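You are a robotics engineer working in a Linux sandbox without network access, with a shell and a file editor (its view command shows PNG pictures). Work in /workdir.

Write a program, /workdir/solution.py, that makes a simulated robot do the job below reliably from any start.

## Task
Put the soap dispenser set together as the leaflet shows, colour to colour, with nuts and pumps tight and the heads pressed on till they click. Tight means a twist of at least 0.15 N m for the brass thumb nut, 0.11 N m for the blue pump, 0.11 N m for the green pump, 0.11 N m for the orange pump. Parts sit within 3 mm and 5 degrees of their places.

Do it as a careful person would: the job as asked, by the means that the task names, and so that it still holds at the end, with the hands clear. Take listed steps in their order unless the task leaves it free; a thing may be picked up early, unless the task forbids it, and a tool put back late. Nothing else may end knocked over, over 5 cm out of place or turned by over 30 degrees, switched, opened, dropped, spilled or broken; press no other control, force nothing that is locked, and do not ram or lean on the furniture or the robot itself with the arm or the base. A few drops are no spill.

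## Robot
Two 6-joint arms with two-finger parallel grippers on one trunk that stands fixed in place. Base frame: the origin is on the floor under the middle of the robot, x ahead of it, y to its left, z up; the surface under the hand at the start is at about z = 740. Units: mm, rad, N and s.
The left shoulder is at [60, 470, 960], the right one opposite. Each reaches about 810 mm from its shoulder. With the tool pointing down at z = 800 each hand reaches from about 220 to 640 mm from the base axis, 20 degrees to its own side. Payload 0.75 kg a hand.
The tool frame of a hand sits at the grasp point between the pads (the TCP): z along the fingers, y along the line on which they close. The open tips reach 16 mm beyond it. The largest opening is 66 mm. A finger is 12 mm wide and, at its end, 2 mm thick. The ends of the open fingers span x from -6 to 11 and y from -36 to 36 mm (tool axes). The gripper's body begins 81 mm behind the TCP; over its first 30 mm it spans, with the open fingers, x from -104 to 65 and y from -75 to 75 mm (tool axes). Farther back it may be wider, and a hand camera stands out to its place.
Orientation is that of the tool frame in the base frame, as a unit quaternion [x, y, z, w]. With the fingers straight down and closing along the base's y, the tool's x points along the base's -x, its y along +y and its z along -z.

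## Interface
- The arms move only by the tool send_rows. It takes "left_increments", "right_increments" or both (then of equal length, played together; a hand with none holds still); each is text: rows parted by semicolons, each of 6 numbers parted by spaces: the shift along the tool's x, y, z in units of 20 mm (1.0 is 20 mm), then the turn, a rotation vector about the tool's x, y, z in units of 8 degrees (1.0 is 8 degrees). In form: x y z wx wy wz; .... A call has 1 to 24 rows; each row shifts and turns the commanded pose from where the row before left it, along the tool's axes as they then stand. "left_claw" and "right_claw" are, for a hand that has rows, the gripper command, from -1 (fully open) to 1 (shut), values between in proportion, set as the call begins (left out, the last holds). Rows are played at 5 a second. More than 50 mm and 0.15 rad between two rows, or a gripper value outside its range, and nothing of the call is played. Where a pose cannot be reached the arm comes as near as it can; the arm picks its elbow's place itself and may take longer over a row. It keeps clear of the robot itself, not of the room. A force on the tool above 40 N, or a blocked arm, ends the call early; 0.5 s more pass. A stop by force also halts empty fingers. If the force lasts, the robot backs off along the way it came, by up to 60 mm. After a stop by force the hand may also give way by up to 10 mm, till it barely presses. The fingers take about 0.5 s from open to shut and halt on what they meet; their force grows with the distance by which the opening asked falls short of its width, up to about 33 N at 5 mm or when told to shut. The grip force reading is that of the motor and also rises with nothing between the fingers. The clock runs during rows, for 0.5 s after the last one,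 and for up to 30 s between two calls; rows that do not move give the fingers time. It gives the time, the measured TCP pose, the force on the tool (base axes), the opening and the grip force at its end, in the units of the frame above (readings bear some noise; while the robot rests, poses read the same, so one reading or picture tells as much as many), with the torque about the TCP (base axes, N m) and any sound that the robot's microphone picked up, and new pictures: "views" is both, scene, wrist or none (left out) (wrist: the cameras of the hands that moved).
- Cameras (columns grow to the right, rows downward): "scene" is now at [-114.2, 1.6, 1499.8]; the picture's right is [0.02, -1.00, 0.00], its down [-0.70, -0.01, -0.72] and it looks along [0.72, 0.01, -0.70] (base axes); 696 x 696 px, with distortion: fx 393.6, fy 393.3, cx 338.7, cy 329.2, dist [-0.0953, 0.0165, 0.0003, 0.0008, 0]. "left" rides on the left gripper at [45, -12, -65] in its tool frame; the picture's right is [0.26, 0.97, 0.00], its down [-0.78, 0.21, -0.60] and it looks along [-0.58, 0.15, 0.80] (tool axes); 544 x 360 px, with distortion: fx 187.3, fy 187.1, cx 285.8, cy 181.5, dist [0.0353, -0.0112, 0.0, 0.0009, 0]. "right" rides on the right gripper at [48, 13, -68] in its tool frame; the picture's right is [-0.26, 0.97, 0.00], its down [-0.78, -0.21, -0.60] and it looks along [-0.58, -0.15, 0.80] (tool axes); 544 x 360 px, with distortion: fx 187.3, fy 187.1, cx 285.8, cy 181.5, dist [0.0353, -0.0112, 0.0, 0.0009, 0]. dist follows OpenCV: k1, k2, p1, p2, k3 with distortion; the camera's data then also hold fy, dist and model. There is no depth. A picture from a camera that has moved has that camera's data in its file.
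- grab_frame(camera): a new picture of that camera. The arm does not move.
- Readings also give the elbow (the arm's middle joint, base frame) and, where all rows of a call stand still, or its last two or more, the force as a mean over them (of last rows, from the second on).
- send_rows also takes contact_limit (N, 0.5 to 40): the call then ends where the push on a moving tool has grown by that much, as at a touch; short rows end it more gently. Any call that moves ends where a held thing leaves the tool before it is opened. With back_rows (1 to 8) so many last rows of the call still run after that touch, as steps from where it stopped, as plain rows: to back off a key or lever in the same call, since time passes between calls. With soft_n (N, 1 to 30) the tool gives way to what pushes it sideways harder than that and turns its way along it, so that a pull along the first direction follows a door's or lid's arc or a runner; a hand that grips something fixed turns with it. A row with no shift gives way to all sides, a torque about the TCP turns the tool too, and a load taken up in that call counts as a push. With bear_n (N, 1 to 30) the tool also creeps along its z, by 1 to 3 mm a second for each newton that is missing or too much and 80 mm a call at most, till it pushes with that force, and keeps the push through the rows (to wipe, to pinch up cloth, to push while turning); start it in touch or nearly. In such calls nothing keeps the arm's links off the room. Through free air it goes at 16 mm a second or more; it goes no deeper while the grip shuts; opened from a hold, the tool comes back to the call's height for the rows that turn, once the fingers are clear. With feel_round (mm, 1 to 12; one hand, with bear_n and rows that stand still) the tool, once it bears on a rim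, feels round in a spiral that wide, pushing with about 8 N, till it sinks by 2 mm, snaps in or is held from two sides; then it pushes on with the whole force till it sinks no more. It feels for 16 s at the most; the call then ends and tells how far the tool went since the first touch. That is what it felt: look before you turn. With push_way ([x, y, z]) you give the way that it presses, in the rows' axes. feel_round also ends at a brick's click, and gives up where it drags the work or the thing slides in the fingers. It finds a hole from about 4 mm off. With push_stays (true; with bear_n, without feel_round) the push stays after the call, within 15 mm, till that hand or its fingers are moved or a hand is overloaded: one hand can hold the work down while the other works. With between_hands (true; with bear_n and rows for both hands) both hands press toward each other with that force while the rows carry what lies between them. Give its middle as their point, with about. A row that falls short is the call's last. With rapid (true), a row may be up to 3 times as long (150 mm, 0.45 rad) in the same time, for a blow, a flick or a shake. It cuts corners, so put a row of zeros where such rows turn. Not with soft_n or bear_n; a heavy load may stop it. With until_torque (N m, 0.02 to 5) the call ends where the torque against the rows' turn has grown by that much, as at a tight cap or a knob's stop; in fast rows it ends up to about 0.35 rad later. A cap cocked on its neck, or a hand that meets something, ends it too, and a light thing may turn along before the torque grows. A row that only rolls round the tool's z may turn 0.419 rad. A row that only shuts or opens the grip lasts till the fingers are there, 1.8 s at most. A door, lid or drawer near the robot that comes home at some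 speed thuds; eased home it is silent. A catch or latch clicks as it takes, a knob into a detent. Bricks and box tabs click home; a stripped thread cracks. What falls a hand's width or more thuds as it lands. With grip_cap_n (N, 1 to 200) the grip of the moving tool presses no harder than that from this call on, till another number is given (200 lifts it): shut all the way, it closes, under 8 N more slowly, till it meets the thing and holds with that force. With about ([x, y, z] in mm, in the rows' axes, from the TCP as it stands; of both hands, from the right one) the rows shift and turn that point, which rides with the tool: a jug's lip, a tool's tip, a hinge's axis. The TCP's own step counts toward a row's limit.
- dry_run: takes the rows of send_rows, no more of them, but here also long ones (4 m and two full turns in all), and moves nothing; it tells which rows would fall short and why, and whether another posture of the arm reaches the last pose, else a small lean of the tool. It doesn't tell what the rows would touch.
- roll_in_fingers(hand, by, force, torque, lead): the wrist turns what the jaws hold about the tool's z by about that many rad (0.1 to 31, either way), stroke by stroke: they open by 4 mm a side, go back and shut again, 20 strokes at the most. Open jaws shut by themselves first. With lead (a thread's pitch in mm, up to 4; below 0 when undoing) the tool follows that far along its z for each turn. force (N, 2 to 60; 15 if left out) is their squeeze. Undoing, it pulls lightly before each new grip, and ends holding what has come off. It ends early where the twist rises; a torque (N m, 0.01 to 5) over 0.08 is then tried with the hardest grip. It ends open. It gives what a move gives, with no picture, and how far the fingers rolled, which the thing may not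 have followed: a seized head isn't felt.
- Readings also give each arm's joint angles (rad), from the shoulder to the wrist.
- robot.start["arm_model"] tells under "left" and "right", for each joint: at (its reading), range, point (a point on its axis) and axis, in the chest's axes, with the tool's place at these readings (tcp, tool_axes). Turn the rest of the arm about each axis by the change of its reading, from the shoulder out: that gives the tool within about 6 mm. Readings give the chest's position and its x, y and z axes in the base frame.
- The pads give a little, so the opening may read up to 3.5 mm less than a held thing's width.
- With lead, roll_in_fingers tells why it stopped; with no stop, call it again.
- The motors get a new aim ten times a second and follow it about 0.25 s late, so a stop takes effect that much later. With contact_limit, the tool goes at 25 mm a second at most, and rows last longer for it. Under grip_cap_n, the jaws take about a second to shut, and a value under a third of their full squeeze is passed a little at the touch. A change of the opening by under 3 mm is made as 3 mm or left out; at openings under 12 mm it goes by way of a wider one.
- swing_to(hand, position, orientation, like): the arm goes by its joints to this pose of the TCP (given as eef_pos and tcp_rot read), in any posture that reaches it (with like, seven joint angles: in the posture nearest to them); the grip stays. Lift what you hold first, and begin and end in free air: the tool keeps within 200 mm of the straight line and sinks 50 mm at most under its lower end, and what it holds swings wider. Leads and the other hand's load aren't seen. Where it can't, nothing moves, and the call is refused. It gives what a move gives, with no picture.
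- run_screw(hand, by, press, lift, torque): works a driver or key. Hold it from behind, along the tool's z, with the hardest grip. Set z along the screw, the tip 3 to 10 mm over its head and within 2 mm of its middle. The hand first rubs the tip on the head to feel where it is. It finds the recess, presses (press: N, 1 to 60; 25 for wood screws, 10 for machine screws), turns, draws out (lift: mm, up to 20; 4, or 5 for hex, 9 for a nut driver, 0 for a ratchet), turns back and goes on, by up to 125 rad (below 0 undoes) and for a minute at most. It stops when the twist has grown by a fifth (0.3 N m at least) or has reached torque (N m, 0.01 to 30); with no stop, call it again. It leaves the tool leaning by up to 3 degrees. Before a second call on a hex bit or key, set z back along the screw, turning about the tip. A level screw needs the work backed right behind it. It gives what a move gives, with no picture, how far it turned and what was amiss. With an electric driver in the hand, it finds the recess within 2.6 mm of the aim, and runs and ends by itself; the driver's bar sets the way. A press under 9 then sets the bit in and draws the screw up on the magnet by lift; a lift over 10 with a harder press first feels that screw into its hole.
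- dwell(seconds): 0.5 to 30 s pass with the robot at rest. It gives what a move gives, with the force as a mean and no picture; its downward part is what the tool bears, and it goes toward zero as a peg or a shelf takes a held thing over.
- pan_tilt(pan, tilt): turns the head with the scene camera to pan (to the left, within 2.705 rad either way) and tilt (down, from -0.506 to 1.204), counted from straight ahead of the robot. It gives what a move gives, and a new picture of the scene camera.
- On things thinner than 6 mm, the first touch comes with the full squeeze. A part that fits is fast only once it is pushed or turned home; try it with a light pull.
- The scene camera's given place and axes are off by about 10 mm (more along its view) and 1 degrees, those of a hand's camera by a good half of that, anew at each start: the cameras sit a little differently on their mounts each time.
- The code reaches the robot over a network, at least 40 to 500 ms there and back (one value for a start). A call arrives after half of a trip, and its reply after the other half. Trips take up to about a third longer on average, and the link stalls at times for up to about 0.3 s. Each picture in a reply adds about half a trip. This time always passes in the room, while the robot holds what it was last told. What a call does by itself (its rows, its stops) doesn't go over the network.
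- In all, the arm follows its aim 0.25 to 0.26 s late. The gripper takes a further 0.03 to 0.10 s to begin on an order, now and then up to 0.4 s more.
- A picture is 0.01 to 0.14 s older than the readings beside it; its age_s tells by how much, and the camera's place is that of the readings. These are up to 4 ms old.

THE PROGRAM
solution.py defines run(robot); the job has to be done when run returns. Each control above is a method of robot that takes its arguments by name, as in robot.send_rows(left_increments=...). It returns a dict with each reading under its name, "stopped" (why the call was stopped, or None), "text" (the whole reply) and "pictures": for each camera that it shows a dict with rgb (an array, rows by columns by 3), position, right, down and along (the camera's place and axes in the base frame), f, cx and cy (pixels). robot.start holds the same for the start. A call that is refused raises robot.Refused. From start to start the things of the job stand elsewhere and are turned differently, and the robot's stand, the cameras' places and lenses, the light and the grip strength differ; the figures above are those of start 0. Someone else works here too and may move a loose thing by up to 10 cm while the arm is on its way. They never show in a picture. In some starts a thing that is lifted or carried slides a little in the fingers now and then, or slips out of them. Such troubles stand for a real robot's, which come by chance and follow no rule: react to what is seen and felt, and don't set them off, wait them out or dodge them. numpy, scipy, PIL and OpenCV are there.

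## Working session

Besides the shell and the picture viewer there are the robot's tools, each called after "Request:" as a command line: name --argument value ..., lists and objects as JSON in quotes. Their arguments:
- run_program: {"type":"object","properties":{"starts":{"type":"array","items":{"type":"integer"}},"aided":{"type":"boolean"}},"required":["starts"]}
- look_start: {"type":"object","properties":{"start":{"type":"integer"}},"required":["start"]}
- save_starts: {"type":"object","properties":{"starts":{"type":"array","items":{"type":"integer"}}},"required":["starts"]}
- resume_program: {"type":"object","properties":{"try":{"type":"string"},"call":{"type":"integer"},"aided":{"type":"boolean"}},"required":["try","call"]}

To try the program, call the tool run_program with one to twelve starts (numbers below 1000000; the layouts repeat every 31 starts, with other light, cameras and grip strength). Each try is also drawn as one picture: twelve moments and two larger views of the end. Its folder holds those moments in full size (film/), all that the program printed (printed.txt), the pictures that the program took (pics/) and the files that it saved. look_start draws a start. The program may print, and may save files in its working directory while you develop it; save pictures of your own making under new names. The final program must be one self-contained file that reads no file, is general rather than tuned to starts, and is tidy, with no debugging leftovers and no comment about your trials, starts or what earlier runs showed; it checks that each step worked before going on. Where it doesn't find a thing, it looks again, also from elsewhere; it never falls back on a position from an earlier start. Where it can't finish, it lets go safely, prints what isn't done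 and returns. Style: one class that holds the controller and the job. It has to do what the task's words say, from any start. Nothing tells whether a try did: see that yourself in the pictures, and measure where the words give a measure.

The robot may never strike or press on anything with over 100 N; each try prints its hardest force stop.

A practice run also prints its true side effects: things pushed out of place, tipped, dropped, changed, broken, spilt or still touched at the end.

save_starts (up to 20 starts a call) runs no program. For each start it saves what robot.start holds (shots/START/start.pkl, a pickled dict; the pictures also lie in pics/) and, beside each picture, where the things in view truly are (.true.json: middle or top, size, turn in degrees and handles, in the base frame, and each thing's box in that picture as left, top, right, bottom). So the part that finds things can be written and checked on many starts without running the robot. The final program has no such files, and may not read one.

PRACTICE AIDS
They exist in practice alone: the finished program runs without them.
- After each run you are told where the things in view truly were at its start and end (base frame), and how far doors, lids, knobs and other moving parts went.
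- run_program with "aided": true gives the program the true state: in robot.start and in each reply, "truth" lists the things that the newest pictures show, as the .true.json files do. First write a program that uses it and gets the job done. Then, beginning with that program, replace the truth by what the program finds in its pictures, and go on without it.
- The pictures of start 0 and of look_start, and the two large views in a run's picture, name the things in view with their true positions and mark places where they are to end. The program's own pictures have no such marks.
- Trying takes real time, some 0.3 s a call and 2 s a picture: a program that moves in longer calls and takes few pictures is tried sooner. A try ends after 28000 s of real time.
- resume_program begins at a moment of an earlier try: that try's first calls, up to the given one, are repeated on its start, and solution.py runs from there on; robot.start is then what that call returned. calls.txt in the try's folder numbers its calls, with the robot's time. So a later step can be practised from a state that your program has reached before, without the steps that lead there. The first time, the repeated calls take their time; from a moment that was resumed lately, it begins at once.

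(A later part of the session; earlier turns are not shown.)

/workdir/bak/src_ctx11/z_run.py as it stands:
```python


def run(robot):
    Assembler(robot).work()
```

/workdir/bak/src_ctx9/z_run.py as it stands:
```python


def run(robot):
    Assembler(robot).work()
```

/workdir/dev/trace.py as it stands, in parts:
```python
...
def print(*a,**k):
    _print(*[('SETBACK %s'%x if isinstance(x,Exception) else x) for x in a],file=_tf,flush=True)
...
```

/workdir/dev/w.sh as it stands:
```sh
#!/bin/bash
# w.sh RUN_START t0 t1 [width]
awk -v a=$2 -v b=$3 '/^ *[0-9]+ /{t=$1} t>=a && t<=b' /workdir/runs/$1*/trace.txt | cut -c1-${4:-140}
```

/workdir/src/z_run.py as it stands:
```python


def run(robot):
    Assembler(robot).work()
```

```bash
cd /workdir && grep -v refit runs/065_start156/trace.txt | awk '/FACE_FRONT blue/{f=1} f{print} /DONE blue head/{exit}' | cut -c1-150; for r in runs/06[135]_* runs/057_*; do grep "DONE .* head" $r/trace.txt | sed 's/.*yaw \([-0-9.]*\) tilt \([0-9]*\) stand .*\] \([-0-9.]*\) bottle \([-0-9.]*\).*/\1 \2 \3 \4/'; done | python -c "
import sys,numpy as np
R=np.array([list(map(float,l.split())) for l in sys.stdin if len(l.split())==4])
print(len(R),'head',np.unique((R[:,0]+180)%360-180,return_counts=True),'tilt',np.unique(R[:,1],return_counts=True),'bottle',np.unique((R[:,3]-R[:,2]+90)%180-90,return_counts=True))"
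```

```text
2060 FACE_FRONT blue head
2060  REACH_FOR blue head left c2 w26 tilt0 e1.29 turn11
2073  grip 0.75/-0.3 gap 24.4 d [-0.4  0.5 -0.3] [ 0. -0. -0.] err [2.  3.4 1. ] l1/1
2074  turn 11/11  gap 24.4/33 [-11.1  -1.6 153. ] yaw 11.0 tilt 1 stand [466.0, 102.0] -88.0 -82.0
2075  grip 0.75/-0.3 gap 24.4 d [0.  0.1 0. ] [ 0.  0. -0.] err [1.9 3.2 1.2] l1/1
2075  PRESS left 20
2080  turn -4/-4  gap 24.4/34 [-11.1  -1.6 153. ] yaw 8.0 tilt 1 stand [466.0, 102.0] -88.0 -84.0
2081  grip 0.75/-0.3 gap 24.4 d [-0.1  0.   0.1] [ 0. -0. -0.] err [1.8 3.9 0.3] l1/1
2084  turn -13/-13  gap 24.4/33 [-10.    0.4 154. ] yaw -5.0 tilt 1 stand [466.0, 102.0] -88.0 -87.0
2085  grip 0.73/-0.3 gap 24.4 d [ 0.  -0.   0.1] [-0.  0.  0.] err [ 2.3  3.6 -0.2] l1/1
2086  turn 5/5  gap 24.4/33 [-10.1  -1.6 154. ] yaw -1.0 tilt 1 stand [466.0, 102.0] -88.0 -83.0
2087  grip 0.71/-0.3 gap 24.4 d [-0.   0.  -0.1] [-0. -0. -0.] err [ 2.7  3.6 -0.2] l1/1
2092  LEAVE left blue head
2096 DONE blue head [-12.1  -0.5 153. ] yaw -1.0 tilt 1 stand [466.0, 102.0] -88.0 bottle -83.0 real 2620
69 head (array([-3., -2., -1.,  0.,  1.,  2.,  3.]), array([ 1,  2, 12, 26, 19,  8,  1])) tilt (array([0., 1., 2., 3.]), array([17, 40,  9,  3])) bottle (array([-4., -3., -2., -1.,  0.,  1.,  2.,  3.,  5.]), array([ 1,  1,  5, 14, 21, 17,  8,  1,  1]))
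```

```bash
cd /workdir && grep -E "DONE|DRAG" runs/065_start167/trace.txt | sed 's/yaw.*stand//; s/bottle [-0-9.]* real.*//' | cut -c1-90; dev/w.sh 065_start159 1180 1260 130 | grep -v "refit"; dev/w.sh 065_start184 2222 2260 | grep -v refit
```

```text
 262  DRAG pump holder right c2 w4 tilt45 e1.73
 445  DRAG stand left c1 w13 tilt40 e1.24
 617 DONE orange bottle [-1. -1. 70.]  [468.0, 78.0] -90.0 
 652 DONE green bottle [ 0.  0. 70.]  [468.0, 78.0] -90.0 
 683 DONE blue bottle [ 0.  0. 70.]  [468.0, 78.0] -90.0 
 752 DONE neck bar [  0.   1. 110.]  [468.0, 77.0] -90.0 
1174 DONE left nut [  0.5   0.  122. ]  [465.0, 79.0] -89.0 
1522 DONE right nut [ -1.5  -0.3 122. ]  [455.0, 73.0] -93.0 
1684 DONE blue pump [-0.5  0.1 86. ]  [455.0, 73.0] -93.0 
1888 DONE green pump [-1.1  1.9 87. ]  [454.0, 73.0] -93.0 
2059 DONE orange pump [ 0.5 -0.1 86. ]  [454.0, 73.0] -93.0 
2214 DONE blue head [-11.5   0.5 153. ]  [455.0, 73.0] -93.0 
2422 DONE green head [-12.    0.4 153. ]  [455.0, 73.0] -93.0 
2521 DONE orange head [-13.5  -0.8 153. ]  [455.0, 73.0] -93.0 
2524  DRAG pump holder right c2 w4 tilt55 e2.37
2532  DRAG pump holder right c2 w4 tilt70 e2.43
1184  peck [-2.3  1.1 -0. ]
1189  LEAVE left right nut
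1194 TIGHTEN right nut
1194  REACH_FOR right nut left c11 w24 tilt40 e0.58 turn-113
SETBACK the left arm stopped: stopped in row 2 (left hand): the held thing left the tool; the commanded pose is now the measured o
2234 grip 0.00/0.0 gap 0.0 d [ 0. -0.  0.] [0. 0. 0.] err [-44.3 -70.2  -0.2] l0/0
SETBACK the orange head isn't in the fingers
2234 RECOVER orange head
2243  SEARCH orange head
```

```bash
cd /workdir && dev/w.sh 065_start159 1194 1480 150 | cut -c1-150 | head -40; dev/w.sh 065_start184 2210 2236;  dev/w.sh 065_start167 380 520 | grep -v "refit [a-z]* [hb]"
```

```text
1194   refit stand 0.19/-1.1 d [-1.3  0.5 -1.1] err [ 3.5 -0.9 -0.5] l0/0
1194   refit right nut 0.78/0.2 d [-2.8  0.8  1. ] err [ 3.8 -1.1  0.7] l1/0
1194 TIGHTEN right nut
1194  REACH_FOR right nut left c11 w24 tilt40 e0.58 turn-113
1200   refit stand 0.65/-0.3 d [ 0.3 -1.   2.8] err [ 4.  -1.8  2.4] l0/0
1200   refit right nut 0.85/-0.2 d [-0.4 -0.6  0.2] err [ 1.8 -2.4  3.1] l0/0
1203   refit stand 0.65/-0.2 d [-0.1  0.4 -0.3] err [ 4.  -1.4  2.1] l0/0
1203   refit right nut 0.88/0.2 d [ 1.8  0.4 -1.7] err [ 3.7 -1.7  1. ] l0/0
SETBACK the left arm stopped: stopped in row 2 (left hand): the held thing left the tool; the commanded pose is now the measured one
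1444 RECOVER right nut
SETBACK the left arm stopped: stopped in row 1 (left hand): the held thing left the tool; the commanded pose is now the measured one
1446 RECOVER right nut
1453 TIGHTEN right nut
1453  REACH_FOR right nut right c12 w24 tilt40 e0.79 turn-95
1463   refit stand 0.79/0.0 d [-0.   0.4 -3.2] err [ 3.8 -2.1  0. ] l0/0
1463   refit right nut 0.83/0.2 d [ 2.4 -0.8  0.7] err [ 3.  -2.8  1.2] l0/0
1466   refit stand 0.74/0.0 d [-0.   0.4 -0.4] err [ 3.9 -1.8 -0.4] l0/0
1466   refit right nut 0.85/0.4 d [-0.3  1.  -1. ] err [ 3.2 -1.4 -0.3] l0/0
2217   found orange head [ 0.6 -0.2  0.6] l0/0
2217 REACH_FOR orange head right c2 w26 tilt20 e1.50
2226  refit orange head 0.83/-0.0 d [-0.6  0.  -0.4] err [ 0.  -0.2  0.2] l0/0
2228  refit orange head 0.41/0.1 d [-0.3 -0.1 -0.5] err [-44.3 -70.2  -0.2] l0/0
2228  refit stand 0.00/0.0 d [0. 0. 0.] err [ 2.5 -0.7  0.3] l0/0
2228  refit peg board 0.78/-0.4 d [ 0.8 -1.1 -0.9] err [-0.2 -1.1 -0.8] l0/0
2228  refit rest 0.68/0.7 d [-1.9  0.6  1. ] err [ 0.3 -2.7  1.1] l0/0
2234 grip 0.00/0.0 gap 0.0 d [ 0. -0.  0.] [0. 0. 0.] err [-44.3 -70.2  -0.2] l0/0
SETBACK the orange head isn't in the fingers
2234 RECOVER orange head
 391  refit orange pump 0.23/-1.4 d [0. 0. 0.] err [ -6.4 -12.1   1.3] l86/88
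SETBACK the orange pump isn't as it was
 391 RECOVER orange pump
 394  SEARCH orange pump
 429   found orange pump [-4.3 -4.8 -0.7] l88/88
 429 REACH_FOR orange pump left c16 w4 tilt25 e0.84
 440  refit orange pump 0.94/-0.0 d [ 0.9  0.1 -1.4] err [-3.4 -4.7 -2.5] l88/88
 442  refit orange pump 0.94/-0.0 d [-0.1  0.1  0.3] err [-3.5 -4.6 -2.1] l88/88
SETBACK there is no room to take the orange pump that way
 442 RECOVER orange pump
 445 MAKE_WAY orange pump
 445  DRAG stand left c1 w13 tilt40 e1.24
 445   REACH_FOR stand left c1 w13 tilt40 e1.24
 458    refit stand 0.79/0.3 d [0.8 0.5 0.2] err [-3.6 -4.5 -0.2] l0/0
 460    refit stand 0.77/0.4 d [-0.4  0.1  0.6] err [-4.1 -4.4  0.3] l0/0
 460    refit green pump 0.00/0.0 d [0. 0. 0.] err [-3.8 -4.7 -1.6] l87/88
 460    refit orange pump 0.86/-0.7 d [-2.2  0.1  3.3] err [-6.  -4.2  2. ] l89/88
 466   grip 0.00/0.0 gap 13.6 d [ 0.  0. -0.] [0. 0. 0.] err [-4.1 -4.4  0.3] l0/0
 476   SEARCH stand
 513    found stand [-4.8 -4.6 -0.6] l0/0
 513 REACH_FOR orange pump left c17 w4 tilt27 e0.92
```

```bash
cd /workdir && wc -l src/* && cat mk.py
```

```text
   281 src/a_geom.py
   140 src/b_shapes.py
   295 src/c_vision.py
   156 src/c_wsearch.py
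   407 src/d_plan.py
   270 src/e_motion.py
   202 src/f_survey.py
   459 src/g_handling.py
   245 src/h_job.py
     4 src/z_run.py
  2459 total
#!/usr/bin/env python3
"""mk.py [KEY=val ...] [from=RUN:tagpart] : builds the traced solution.py;  mk.py final : the plain one"""
import sys,glob,base64,zlib,re
src=''.join(open(f).read() for f in sorted(glob.glob('/workdir/src/[a-y]_*.py')))
if sys.argv[1:]==['final']: open('/workdir/solution.py','w').write(src+open('/workdir/src/z_run.py').read()); sys.exit()
head='\n'; tail=''
for a in sys.argv[1:]:
    k,v=a.split('=',1)
    if k=='from':
        run,tag=v.split(':'); d=glob.glob('/workdir/runs/'+run+'*')[0]; f=sorted(glob.glob(d+'/state_*'+tag+'*.pkl'))[0]; t=float(f.split('state_')[1].split('_')[0])
        calls=[l.split() for l in open(d+'/calls.txt')]; n=[c[0] for c in calls if c[0].isdigit() and abs(float(c[1])-t)<.11]
        print('resume',d.split('/')[-1],'call',n,f.split('/')[-1]); head+='STATE=%r\n'%base64.b64encode(zlib.compress(open(f,'rb').read()))
    elif k=='with': tail+=open(v).read()
    else: head+='%s=%s\n'%(k,v)
open('/workdir/solution.py','w').write(src+head+open('/workdir/dev/trace.py').read()+tail)
```

```bash
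cd /workdir && cat src/d_plan*
```

```text
# ----------------------------------------------------------------- planning

# How far forward and up the hands must keep from the robot's deck, and from the columns of its shoulders.
DECK, COLUMN, COLUMN_HALF_WIDTH = (172.0, 831.0), (160.0, 901.0), 49.0
PARKED = np.array([-0.2, -0.25, 1.6, 0.0, 1.4, 0.0])
STANDOFF, SLACK = 45.0, 12.0
DETOUR, ONWARD_UNKNOWN = 3.0, 25.0
SYMMETRY = {"bottle": 180, "bar": 180, "nut": 10, "pump": 10, "head": 360, "holder": 180, "stand": 360}
LIFT = {"bottle": 45.0, "bar": 45.0, "nut": 30.0, "pump": 115.0, "head": 30.0}
TURNED_WIDTH = {"nut": 24, "pump": 30, "head": 26}
# Degrees by which the camera's side of the hand dips, and what that costs in fitting.
# The foot of a long part drops out of the picture, and a pump's own collar can hide the neck.
VIEWS = {"pump": ((-50, -44, 0, 30, 37, 41, 180), (0.5, 2.5, 2.5, 0, 0, 7, 20)),
         "bottle": ((-60, -48, -35, 10, 33, 45, 60), (20, 5, 2, 0, 0, 4, 20)), None: ((-40, 10, 45, 180), (4, 0, 0, 20))}
# Other ways than upright in which a part may be laid down, while it is being turned over.
HALFWAY = {"nut": RESTING["nut"][2:], "head": [RESTING["head"][2]] + [pose(rot_x(side * np.pi / 2), 14 * UP) for side in (1, -1)]}
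SWEEP = np.array([1.1, 1.0, 0.8, 0.6, 0.7, 0.3])


def clearance(balls, poses, things, floor=TABLE, ample=30.0):
    """For each pose, how far balls that ride on it stay from the table, the robot and the things."""
    points = balls[:, :3] @ poses[:, :3, :3].transpose(0, 2, 1) + poses[:, None, :3, 3]
    radii = balls[:, 3]
    x, y, z = np.moveaxis(points, -1, 0)
    deck = np.maximum(x - DECK[0], z - DECK[1])
    column = np.maximum(np.maximum(x - COLUMN[0], z - COLUMN[1]), np.abs(np.abs(y) - SHOULDER["left"][1]) - COLUMN_HALF_WIDTH)
    free = np.minimum((np.minimum(z - floor, np.minimum(deck, column)) - radii).min(1), ample)
    low, high = points.min(1) - radii.max() - ample, points.max(1) + radii.max() + ample
    for thing in things:
        corners = apply(thing.T, thing.shape.corners)
        near = np.flatnonzero((low < corners.max(0)).all(1) & (high > corners.min(0)).all(1) & (free > -4))
        local = apply(inverse(thing.T), points[near])
        outside = np.maximum(thing.shape.low - local, local - thing.shape.high).max(2)
        row, ball = np.nonzero(outside - radii < free[near, None])
        if len(row):
            gaps = np.min([distance_to(piece, local[row, ball]) for piece in thing.shape.pieces], 0)
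            np.minimum.at(free, near[row], gaps - radii[ball])
    return free


def grasp(spot, azimuth, tilt, roll, depth=0.0, side=0.0):
    """The tool's pose in a part's frame, from angles in degrees; the pads meet at the spot."""
    axes = rot_z(np.radians(azimuth)) @ rot_x(np.radians(side)) @ tool_axes(0, *np.radians([tilt, roll]))
    return pose(axes, np.array(spot, float) - axes @ (PAD - [0, 0, depth]))


def carried(shape, grip):
    """The balls of a held part in the tool frame."""
    balls = part_balls(shape)
    return np.c_[apply(grip, balls[:, :3]), balls[:, 3]]


def awkwardness(q):
    """A cost of postures near full stretch, a straight wrist or a joint's end; infinite where out of reach."""
    margin = np.minimum(q - JOINT_LOW, JOINT_HIGH - q)[..., 3:].min(-1)
    cost = (8 * np.maximum(1.0 - q[..., 2], 0) + 8 * np.maximum(0.35 - np.abs(q[..., 4]), 0)
            + 25 * np.maximum(q[..., 1] - 1.1, 0) + 6 * np.maximum(q[..., 2] - 2.45, 0)
            + 15 * np.maximum(0.2 - margin, 0) + 0.6 * (q[..., 4] < 0) + 0.1 * np.abs(q[..., 3]) + 0.05 * np.abs(q[..., 5]))
    return np.nan_to_num(cost, nan=np.inf)


def rate(hand, poses, balls, things, floor=TABLE, least=1.5, near=None):
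    """The best posture for each tool pose, and a cost that is infinite where it is out of reach or not free."""
    options = postures(hand, poses)
    costs = awkwardness(options)
    if near is not None:
        costs += 0.3 * np.nan_to_num(np.abs(options - near)[..., 3:].sum(-1))
    row, flip = np.arange(len(poses)), costs.argmin(1)
    cost = costs[row, flip]
    able = np.flatnonzero(np.isfinite(cost))
    for some in np.split(able, np.arange(500, len(able), 500)) if len(able) and things is not None else ():
        room = clearance(balls, poses[some], things, floor)
        cost[some] += np.where(room < least, np.inf, 15 / np.maximum(room + 1, 1))
    return options[row, flip], cost


def raised(hand, q, rise):
    """A posture like q with the tool higher up, and nearer to the shoulder if it has to be."""
    T = forward(hand, q)
    inward = unit((SHOULDER[hand] - T[:3, 3]) * [1, 1, 0])
    for share in (0, 0.3, 0.7):
        path = joint_path(hand, straight(T, shifted(T, rise * (UP + share * inward)), 25), q)
        if path and path[-1][2] > min(q[2], 0.6):
            return path[-1]
    return np.maximum(q - [0, rise / 450, 0, 0, 0, 0], JOINT_LOW)


def route(hand, start, goal, balls, things, floor=TABLE):
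    """Postures to swing through from one to another, no higher than need be; None if there is no free way."""
    def room(stops):
        steps = [np.linspace(a, b, int(np.abs((b - a) * SWEEP).max() / 0.04) + 2) for a, b in zip(stops, stops[1:])]
        return clearance(balls, np.array([forward(hand, q) for q in np.vstack(steps)]), things, floor).min()

    needs = [min(room([q, q]) - 2, 20) for q in (start, goal)]
    if room([start, goal]) >= min(needs) and (min(needs) >= 16 or np.abs(goal - start).max() < 0.3):
        return [goal]
    ends = [[], []]
    for rise in (30, 60, 100, 150, 210, 280):
        for side, q in enumerate((start, goal)):
            high = raised(hand, q, rise)
            if room([q, high]) >= needs[side]:
                ends[side].append(high)
        for way in ([*ends[0][-1:], goal], [*ends[1][-1:], goal], [*ends[0][-1:], *ends[1][-1:], goal]):
            high = ([start] * (len(way) < 3) + way)[:2 + (len(way) < 3)]
            if len(way) > 1 and room([start] + way) >= min(needs) and room(high) >= 16:
                return way
    return None


def way_out(hand, q, balls, things, ways, tolerance=1.0):
    """Of ways, each a list of shifts from the tool's pose at q, the one with most room.

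    It has to end under the open sky, and may be tighter than its start by a tolerance. None if there is no such way.
    """
    T = forward(hand, q)
    least = min(clearance(balls, T[None], things)[0], 2.0) - tolerance
    best, most = None, -np.inf
    for rank, shifts in enumerate(ways):
        stops = [T] + [shifted(T, shift) for shift in shifts]
        above = clearance(balls, np.array([shifted(stops[-1], rise * UP) for rise in range(0, 121, 20)]), things)
        if above[0] < 6 or above.min() < 2 or 0.3 * min(above[0], 18) + 7 - 0.1 * rank < most:
            continue
        poses = [step for a, b in zip(stops, stops[1:]) for step in straight(a, b, 7)]
        path = joint_path(hand, poses, q)
        room = clearance(balls, np.array(poses), things) if path else None
        if path and room.min() >= least:
            worth = (np.minimum(room, 6).mean() + np.minimum(room, 1).min() + 0.3 * min(above[0], 18) - 0.1 * rank
                     - 8 * max(0.55 - np.min(path, 0)[2], 0))
            if worth > most:
                best, most = Record(stops=stops[1:], q=path[-1]), worth
    return best


def ways_back(T):
    """Ways for an empty hand to come to a grasp or to leave it."""
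    back = -STANDOFF * T[:3, 2]
    return [[back, back + 25 * UP], [back], [back, 2 * back], [back, back + 60 * UP], [back, 3 * back],
            [back, back + 110 * UP], [back / 2, back / 2 + 60 * UP]]


def ways_up(T):
    """Ways to take a part from where it lies."""
    level = [np.array([np.cos(a), np.sin(a), 0]) for a in np.arange(0, 6.2, np.pi / 4)]
    return ([[50 * UP], [130 * UP], [15 * UP, 15 * UP - 70 * T[:3, 2]], [4 * UP, 4 * UP - 110 * T[:3, 2]]]
            + [[rise * UP, rise * UP + far * way, (rise + 45) * UP + far * way]
               for rise in (6, 45) for far in (25, 70, 120) for way in level])


def aimed_at(target, distance, azimuths, tilts, rolls):
    """Tool poses that point at a target, from angles in degrees."""
    axes = [tool_axes(*np.radians([a, t, r])) for a in azimuths for t in tilts for r in rolls]
    return np.array([pose(R, target - distance * R[:, 2]) for R in axes])


def grasp_rows(kind):
    """The grasps of a kind of thing. Those that can't fit a part serve to fetch it out of a tight place."""
    def family(spot, width, cost, tilts, azimuths=(0,), skews=(0,), sides=(0,), depths=(0,), fits=-1, wider=0):
        return [Record(pose=grasp(spot, azimuth, tilt, roll + skew, depth, side), width=width, fits=tilt <= fits,
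                       opening=width + SLACK + wider + abs(skew) // 4,
                       cost=cost + abs(skew) / 12 + abs(side) / 8 - depth / 3)
                for azimuth in azimuths for tilt in tilts for roll in (0, 180)
                for skew in skews for side in sides for depth in depths]

    def either_way(*azimuths):
        return sorted({(sign * azimuth + half) % 360 for azimuth in azimuths for sign in (1, -1) for half in (0, 180)})

    if kind == "holder":
        return [row for y in (103, -103) for z in (45, 60) for row in family((-8, y, z), 4, 0, range(35, 86, 5), wider=6)]
    if kind == "stand":
        return [row for y in POSTS for row in family((0, y, 80), 13, 0, range(40, 81, 10), range(0, 360, 15), wider=6)]
    if kind == "bottle":
        return family((0, 0, 109), 22, 0, range(0, 121, 10), range(0, 180, 10), fits=90)
    if kind == "bar":
        return [row for y in (0, -15, 15) for tilt in range(0, 46, 3)
                for row in family((0, y, 3), 42, abs(y) / 5 + tilt / 40, [tilt], [90], depths=(0, -5.5), fits=90)]
    if kind == "nut":
        return (family((0, 0, 12), 24, 0, range(0, 181, 5), fits=90)
                + family((0, 0, 12), 24, 1, range(20, 56, 5), skews=(-36, -24, -12, 12, 24, 36), depths=(-3,))
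                + family((0, 0, 12), 24, 1, range(125, 181, 10), depths=(-4.5,)))
    if kind == "pump":
        across = range(35, 146, 10)
        return (family((0, 0, 9), 30, 0, range(30, 151, 6), fits=90) + family((0, 0, -10), 12, 1.5, across)
                + family((0, 0, 9), 30, 1.5, across, skews=(-28, -14, 14, 28)) + family((0, 0, 35), 8, 5, across)
                + [row for z in (-38, -60, -86) for row in family((0, 0, z), 4, 2 - z / 25, across, skews=range(-40, 41, 20))])
    cap, spout, steep = (0, 0, 17), (25, 0, 18.2), [*range(0, 56, 10), *range(130, 181, 10)]
    return ([row for skew in (0, 10, 20)
             for row in family(cap, 26, skew / 20, range(0, 181, 10), either_way(skew), depths=(0, -3.5), fits=90)]
            + family(cap, 26, 1, steep, either_way(0, 15, 30), sides=(-24, -12, 12, 24), depths=(-1.5,), wider=2)
            + family(cap, 26, 3, steep, either_way(33, 46), depths=(0, -3.5), wider=12)
            + family((11.2, 0, 18), 48, 5, steep, either_way(90, 75), depths=(-2,))
            + family(spout, 10, 4, steep, either_way(0, 15, 30), depths=(-3,), wider=2)
            + family((0, 0, 5), 16, 0, [*range(110, 150, 5), *range(150, 181, 10)], either_way(60, 75, 90))
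            + family((23, 0, 18.2), 6, -9, [0], range(-30, 211, 15), sides=[90], depths=(0, -2.5), fits=90))


def table_of(kind, rows):
    """Grasps as arrays, each in all the turns that leave the thing the same.

    For fitting, those cost least in which the camera looks past the part at what lies below it.
    """
    spins = np.array([pose(rot_z(np.radians(turn))) for turn in range(0, 360, SYMMETRY[kind])])
    poses, widths, openings, costs, fits = (np.array([vars(row)[key] for row in rows])
                                            for key in ("pose", "width", "opening", "cost", "fits"))
    camera_dip = np.degrees(np.arctan2(-poses[:, 2, 0], -poses[:, 2, 2]))
    fitting = np.where(fits, np.interp(camera_dip, *VIEWS.get(kind, VIEWS[None])), np.inf)
    return Record(poses=spins[None] @ poses[:, None], widths=widths, openings=openings, costs=costs, fitting=fitting)


@lru_cache(maxsize=None)
def grasp_table(kind):
    """The grasps of a kind of thing that the open hand can take up."""
    aloft = Record(shape=next(shape for shape in SHAPES.values() if shape.kind == kind), T=pose(None, (2000, 0, 2000)))

    def room(row, gap, *backs):
        poses = np.array([aloft.T @ row.pose @ pose(None, -back * UP) for back in backs])
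        return clearance(hand_balls(gap), poses, [aloft]).min()

    return table_of(kind, [row for row in grasp_rows(kind) if room(row, row.opening, 0, 10, 25) > 1.5
                           and (row.opening > row.width + SLACK or room(row, row.width, 0) > 1.5 * row.fits - 2.5)])


def hold_costs(hand, table, T, things, lift=12.0, extra=0.0, near=None):
    """Cost and posture of each grasp of a thing at a pose, with room to draw back and lift. Without things, by reach."""
    tools = T @ table.poses
    cost, q = np.full(tools.shape[:2], np.inf), np.zeros(tools.shape[:2] + (6,))
    corners = np.array([(x, y, z, 1) for x, side, z in ((-110, 18, -98), (62, 20, -74), (0, 70, -80)) for y in (side, -side)])
    able = ((tools[..., 2, :] @ corners.T).min(-1) > TABLE + 8) & np.isfinite(table.costs + extra)[:, None]
    for z, half, outer in ((16, 4, 1), (-42, 22, 26)):
        lowest = tools[..., 2, :] @ (2.5, 0, z, 1) - half * np.abs(tools[..., 2, 0])
        able &= lowest - (table.openings[:, None] / 2 + outer) * np.abs(tools[..., 2, 1]) > TABLE + 1
    for opening in np.unique(table.openings[able.any(1)]):
        some = able & (table.openings == opening)[:, None]
        q[some], cost[some] = rate(hand, tools[some], hand_balls(opening), things, near=near)
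        for away in () if things is None else (tools @ pose(None, -25 * UP), pose(None, lift * UP) @ tools):
            some &= np.isfinite(cost)
            if some.any():
                cost[some] = 0.75 * cost[some] + 0.25 * rate(hand, away[some], hand_balls(opening), things, least=0.5)[1]
    row, spin = np.arange(len(cost)), cost.argmin(1)
    return cost[row, spin] + extra, q[row, spin]


def pick_cost(shape, T, things):
    table = grasp_table(shape.kind)
    return min(hold_costs(hand, table, T, things, extra=table.costs)[0].min() for hand in HANDS)


def fitting_costs(shape, goals, things):
    """For each hand and grasp, the cost of fitting a part at the best of its goals, given as (cost, pose)."""
    table = grasp_table(shape.kind)
    return {hand: table.costs + np.min([cost + hold_costs(hand, table, T, things, LIFT[shape.kind], table.fitting)[0]
                                        for cost, T in goals], 0) for hand in HANDS}


def free_places(shape, T, things, area):
    """Poses in which a part that is at T could be laid down among the things, each with a cost."""
    spots = level_grid(*WORKSPACE, TABLE, 35).reshape(-1, 3)
    spots = spots[(spots[:, :2] @ area[:, :2].T + area[:, 2]).max(1) < 0]
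    places = []
    for rest in RESTING[shape.kind][:1] + [rest for rest in HALFWAY.get(shape.kind, ()) if lean(T) > 45 or lean(rest) < 45]:
        span = SYMMETRY[shape.kind] if rest[2, 2] > 0.99 else 360
        poses = np.array([pose(rot_z(turn), spot) @ rest for spot in spots for turn in np.radians(np.arange(0, span, 45))])
        room = clearance(part_balls(shape), poses, things, floor=0, ample=60)
        best = np.argsort(-room + 0.06 * np.abs(poses[:, 1, 3]))[:400]
        wobbly = 10 < lean(rest) < 45
        places += [((60 - room[k]) / 30 + wobbly, poses[k]) for k in best if room[k] > 14]
    return places


def stopovers(shape, places, holds, fittings, things):
    """Of places to lay a part down, some that one of the holds can reach, with the cost of fitting it from there."""
    table = grasp_table(shape.kind)

    def there(place, among):
        return min(hold_costs(hand, grasps, place, among, extra=extra)[0].min() for hand, grasps, extra in holds)

    def onward(place, among):
        return min(ONWARD_UNKNOWN, *(hold_costs(hand, table, place, among, extra=fittings[hand])[0].min() for hand in HANDS))

    rough = [(there(place, None), cost, place) for cost, place in places]
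    rough = sorted((entry for entry in rough if np.isfinite(entry[0])), key=lambda entry: sum(entry[:2]) + onward(entry[2], None))
    free = (entry for entry in rough[:12] + rough[12:120:6] + rough[120::2] if np.isfinite(there(entry[2], things)))
    return [(cost + onward(place, things), place) for _, cost, place in islice(free, 30)]


def moves_of(hand, table, costs, q, T):
    return [Record(cost=costs[k], hand=hand, q=q[k], T=T, width=table.widths[k], opening=table.openings[k],
                   fits=np.isfinite(table.fitting[k])) for k in np.flatnonzero(np.isfinite(costs))]


def pick_moves(shape, T, goals, things, later, area):
    """Ways to take a part toward its goals. With later things given, it is only to be set aside for that time."""
    table = grasp_table(shape.kind)
    picks = {hand: hold_costs(hand, table, T, things) for hand in HANDS}
    fittings = fitting_costs(shape, goals, later or things)
    moves = [move for hand, (costs, q) in picks.items() if not later
             for move in moves_of(hand, table, costs + fittings[hand], q, T)]
    holds = [(hand, table, costs + table.costs) for hand, (costs, _) in picks.items() if np.isfinite(costs).any()]
    if holds and shape is not BAR and not any(move.cost < DETOUR + 3 for move in moves):
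        stops = stopovers(shape, free_places(shape, T, things + (later or []), area), holds, fittings, later or things)
        for hand, _, extra in holds if stops else ():
            costs = np.min([cost + hold_costs(hand, table, place, things, 40, extra)[0] for cost, place in stops], 0)
            moves += moves_of(hand, table, DETOUR + costs, picks[hand][1], T)
    return moves


def put_moves(hand, hold, goals, things, lift, extra=0.0):
    """Ways to bring a part that is in a hold to one of its goals."""
    moves = []
    for cost, T in goals:
        costs, q = hold_costs(hand, hold, T, things, lift, cost + extra)
        moves += moves_of(hand, hold, costs, q, forward(hand, q[0]) @ inverse(hold.poses[0, 0]))
    return moves


def turn_moves(shape, T, angles, things):
    """Ways to turn an upright part in one stroke, by as much as can be of one of some angles."""
    table = grasp_table(shape.kind)
    rows = np.flatnonzero(np.isfinite(table.fitting) & (table.widths == TURNED_WIDTH[shape.kind]))
    rows, spins = (index.ravel() for index in np.meshgrid(rows, np.arange(0, table.poses.shape[1], 2)))
    grasps = table.poses[rows, spins]
    slant = table.costs[rows] + 1.5 / np.maximum(-grasps[:, 2, 2], 0.01) ** 2
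    moves = []
    for hand, angle in ((hand, angle) for hand in HANDS for angle in angles):
        turns = np.linspace(0, angle, int(abs(angle) / 0.17) + 2)
        tools = T @ np.array([pose(rot_z(turn)) for turn in turns])[:, None] @ grasps
        q = postures(hand, tools.reshape(-1, 4, 4)).reshape(len(turns), -1, 2, 6)
        costs = awkwardness(q)
        steps = np.cumprod((costs < 5) & (np.abs(np.diff(q, axis=0, prepend=q[:1])).max(-1) < 0.45), 0).sum(0)
        worst = np.take_along_axis(np.maximum.accumulate(costs), np.maximum(steps - 1, 0)[None], 0)[0]
        rough = slant[:, None] + worst + 2.5 * np.abs(angle - turns[steps - 1]) / max(abs(angles[0]) / 4, 0.6)
        rough[steps < 2] = np.inf
        for k, flip in zip(*np.unravel_index(np.argsort(rough, None)[:60], rough.shape)):
            room = clearance(hand_balls(table.openings[rows[k]]), tools[:steps[k, flip], k], things) if steps[k, flip] else []
            free = int(np.cumprod(np.array(room) > 2).sum())
            if free > 1:
                short = abs(turns[steps[k, flip] - 1] - turns[free - 1]) / max(abs(angles[0]) / 4, 0.6)
                moves.append(Record(cost=rough[k, flip] + 2.5 * short + 10 / room[:free].min(), hand=hand, T=T,
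                                    q=q[0, k, flip], width=table.widths[rows[k]], opening=table.openings[rows[k]],
                                    fits=True, angle=turns[free - 1]))
    return moves


def first_free(moves, shape, things, lifted=True):
    """The first of the moves whose grasp can be got at and, if it is to be lifted, left again with the thing."""
    for move in moves[:150]:
        tool = forward(move.hand, move.q)
        move.grasp = inverse(move.T) @ tool
        move.entry = way_out(move.hand, move.q, hand_balls(move.opening), things + [Record(shape=shape, T=move.T)],
                             ways_back(tool))
        if move.entry and lifted:
            laden = np.vstack([hand_balls(move.width), carried(shape, inverse(move.grasp))])
            move.lift = way_out(move.hand, move.q, laden, things, ways_up(tool))
        if move.entry and (not lifted or move.lift):
            return move
    return None


def sweeps_clear(fixture, goal, things):
    """Whether a fixture that is dragged to a goal keeps off the things that don't ride on it."""
    away = pose(None, (1000, 0, 0))
    backs = np.array([away @ inverse(T) for T in [fixture.T] + straight(fixture.T, goal, 12)])
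    for thing in things:
        if not rides_on(fixture, thing):
            room = clearance(part_balls(thing.shape), backs @ thing.T, [Record(shape=fixture.shape, T=away)], floor=-99)
            if room.min() < min(room[0] - 1, 4):
                return False
    return True


def rides_on(fixture, thing):
    return ground([fixture], apply(thing.T, thing.shape.middle)) > TABLE


def pulled_by_post(T, post, way):
    """Where the stand ends if one of its posts is pulled: it slides lengthwise, and swings about its other half."""
    lever = 1.45 * post * T[:3, 1]
    turn = np.cross(lever, way)[2] / (lever @ lever)
    return shifted(turned_about(T, apply(T, (0, post, 0)) - lever, turn), (way @ T[:3, 1]) * T[:3, 1])


def drag_goals(fixture, far):
    """Poses to which a fixture can be dragged by going so far."""
    T, ways = fixture.T, ring(far, far, 0, sides=12)
    if fixture.shape is STAND:
        return [pulled_by_post(T, post, way) for post in POSTS for way in ways]
    return [nudged(T, np.r_[way, 0, 0, turn]) for way in ways for turn in np.radians([0, 20, -20, 40, -40])]


def drag_moves(fixture, goal, things):
    """Grasps with which an arm can drag a fixture to a goal."""
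    table = grasp_table(fixture.shape.kind)
    pulls = np.linalg.norm(table.poses[:, 0, :, 3] @ (goal - fixture.T).T, axis=1)
    idle = np.where((fixture.shape is STAND) & (pulls < 0.7 * pulls.max()), np.inf, 0)
    moves = []
    for hand in HANDS:
        costs, q = hold_costs(hand, table, fixture.T, things, extra=idle)
        for move in sorted(moves_of(hand, table, costs, q, fixture.T), key=lambda move: move.cost)[:25]:
            hold = inverse(fixture.T) @ forward(hand, move.q)
            poses = [T @ hold for T in straight(fixture.T, goal, 12)]
            path = joint_path(hand, poses, move.q)
            room = clearance(hand_balls(move.opening), np.array(poses), things).min()
            if path and room > 4:
                move.cost += awkwardness(np.array(path)).max() + 15 / room
                moves.append(move)
    return moves
```

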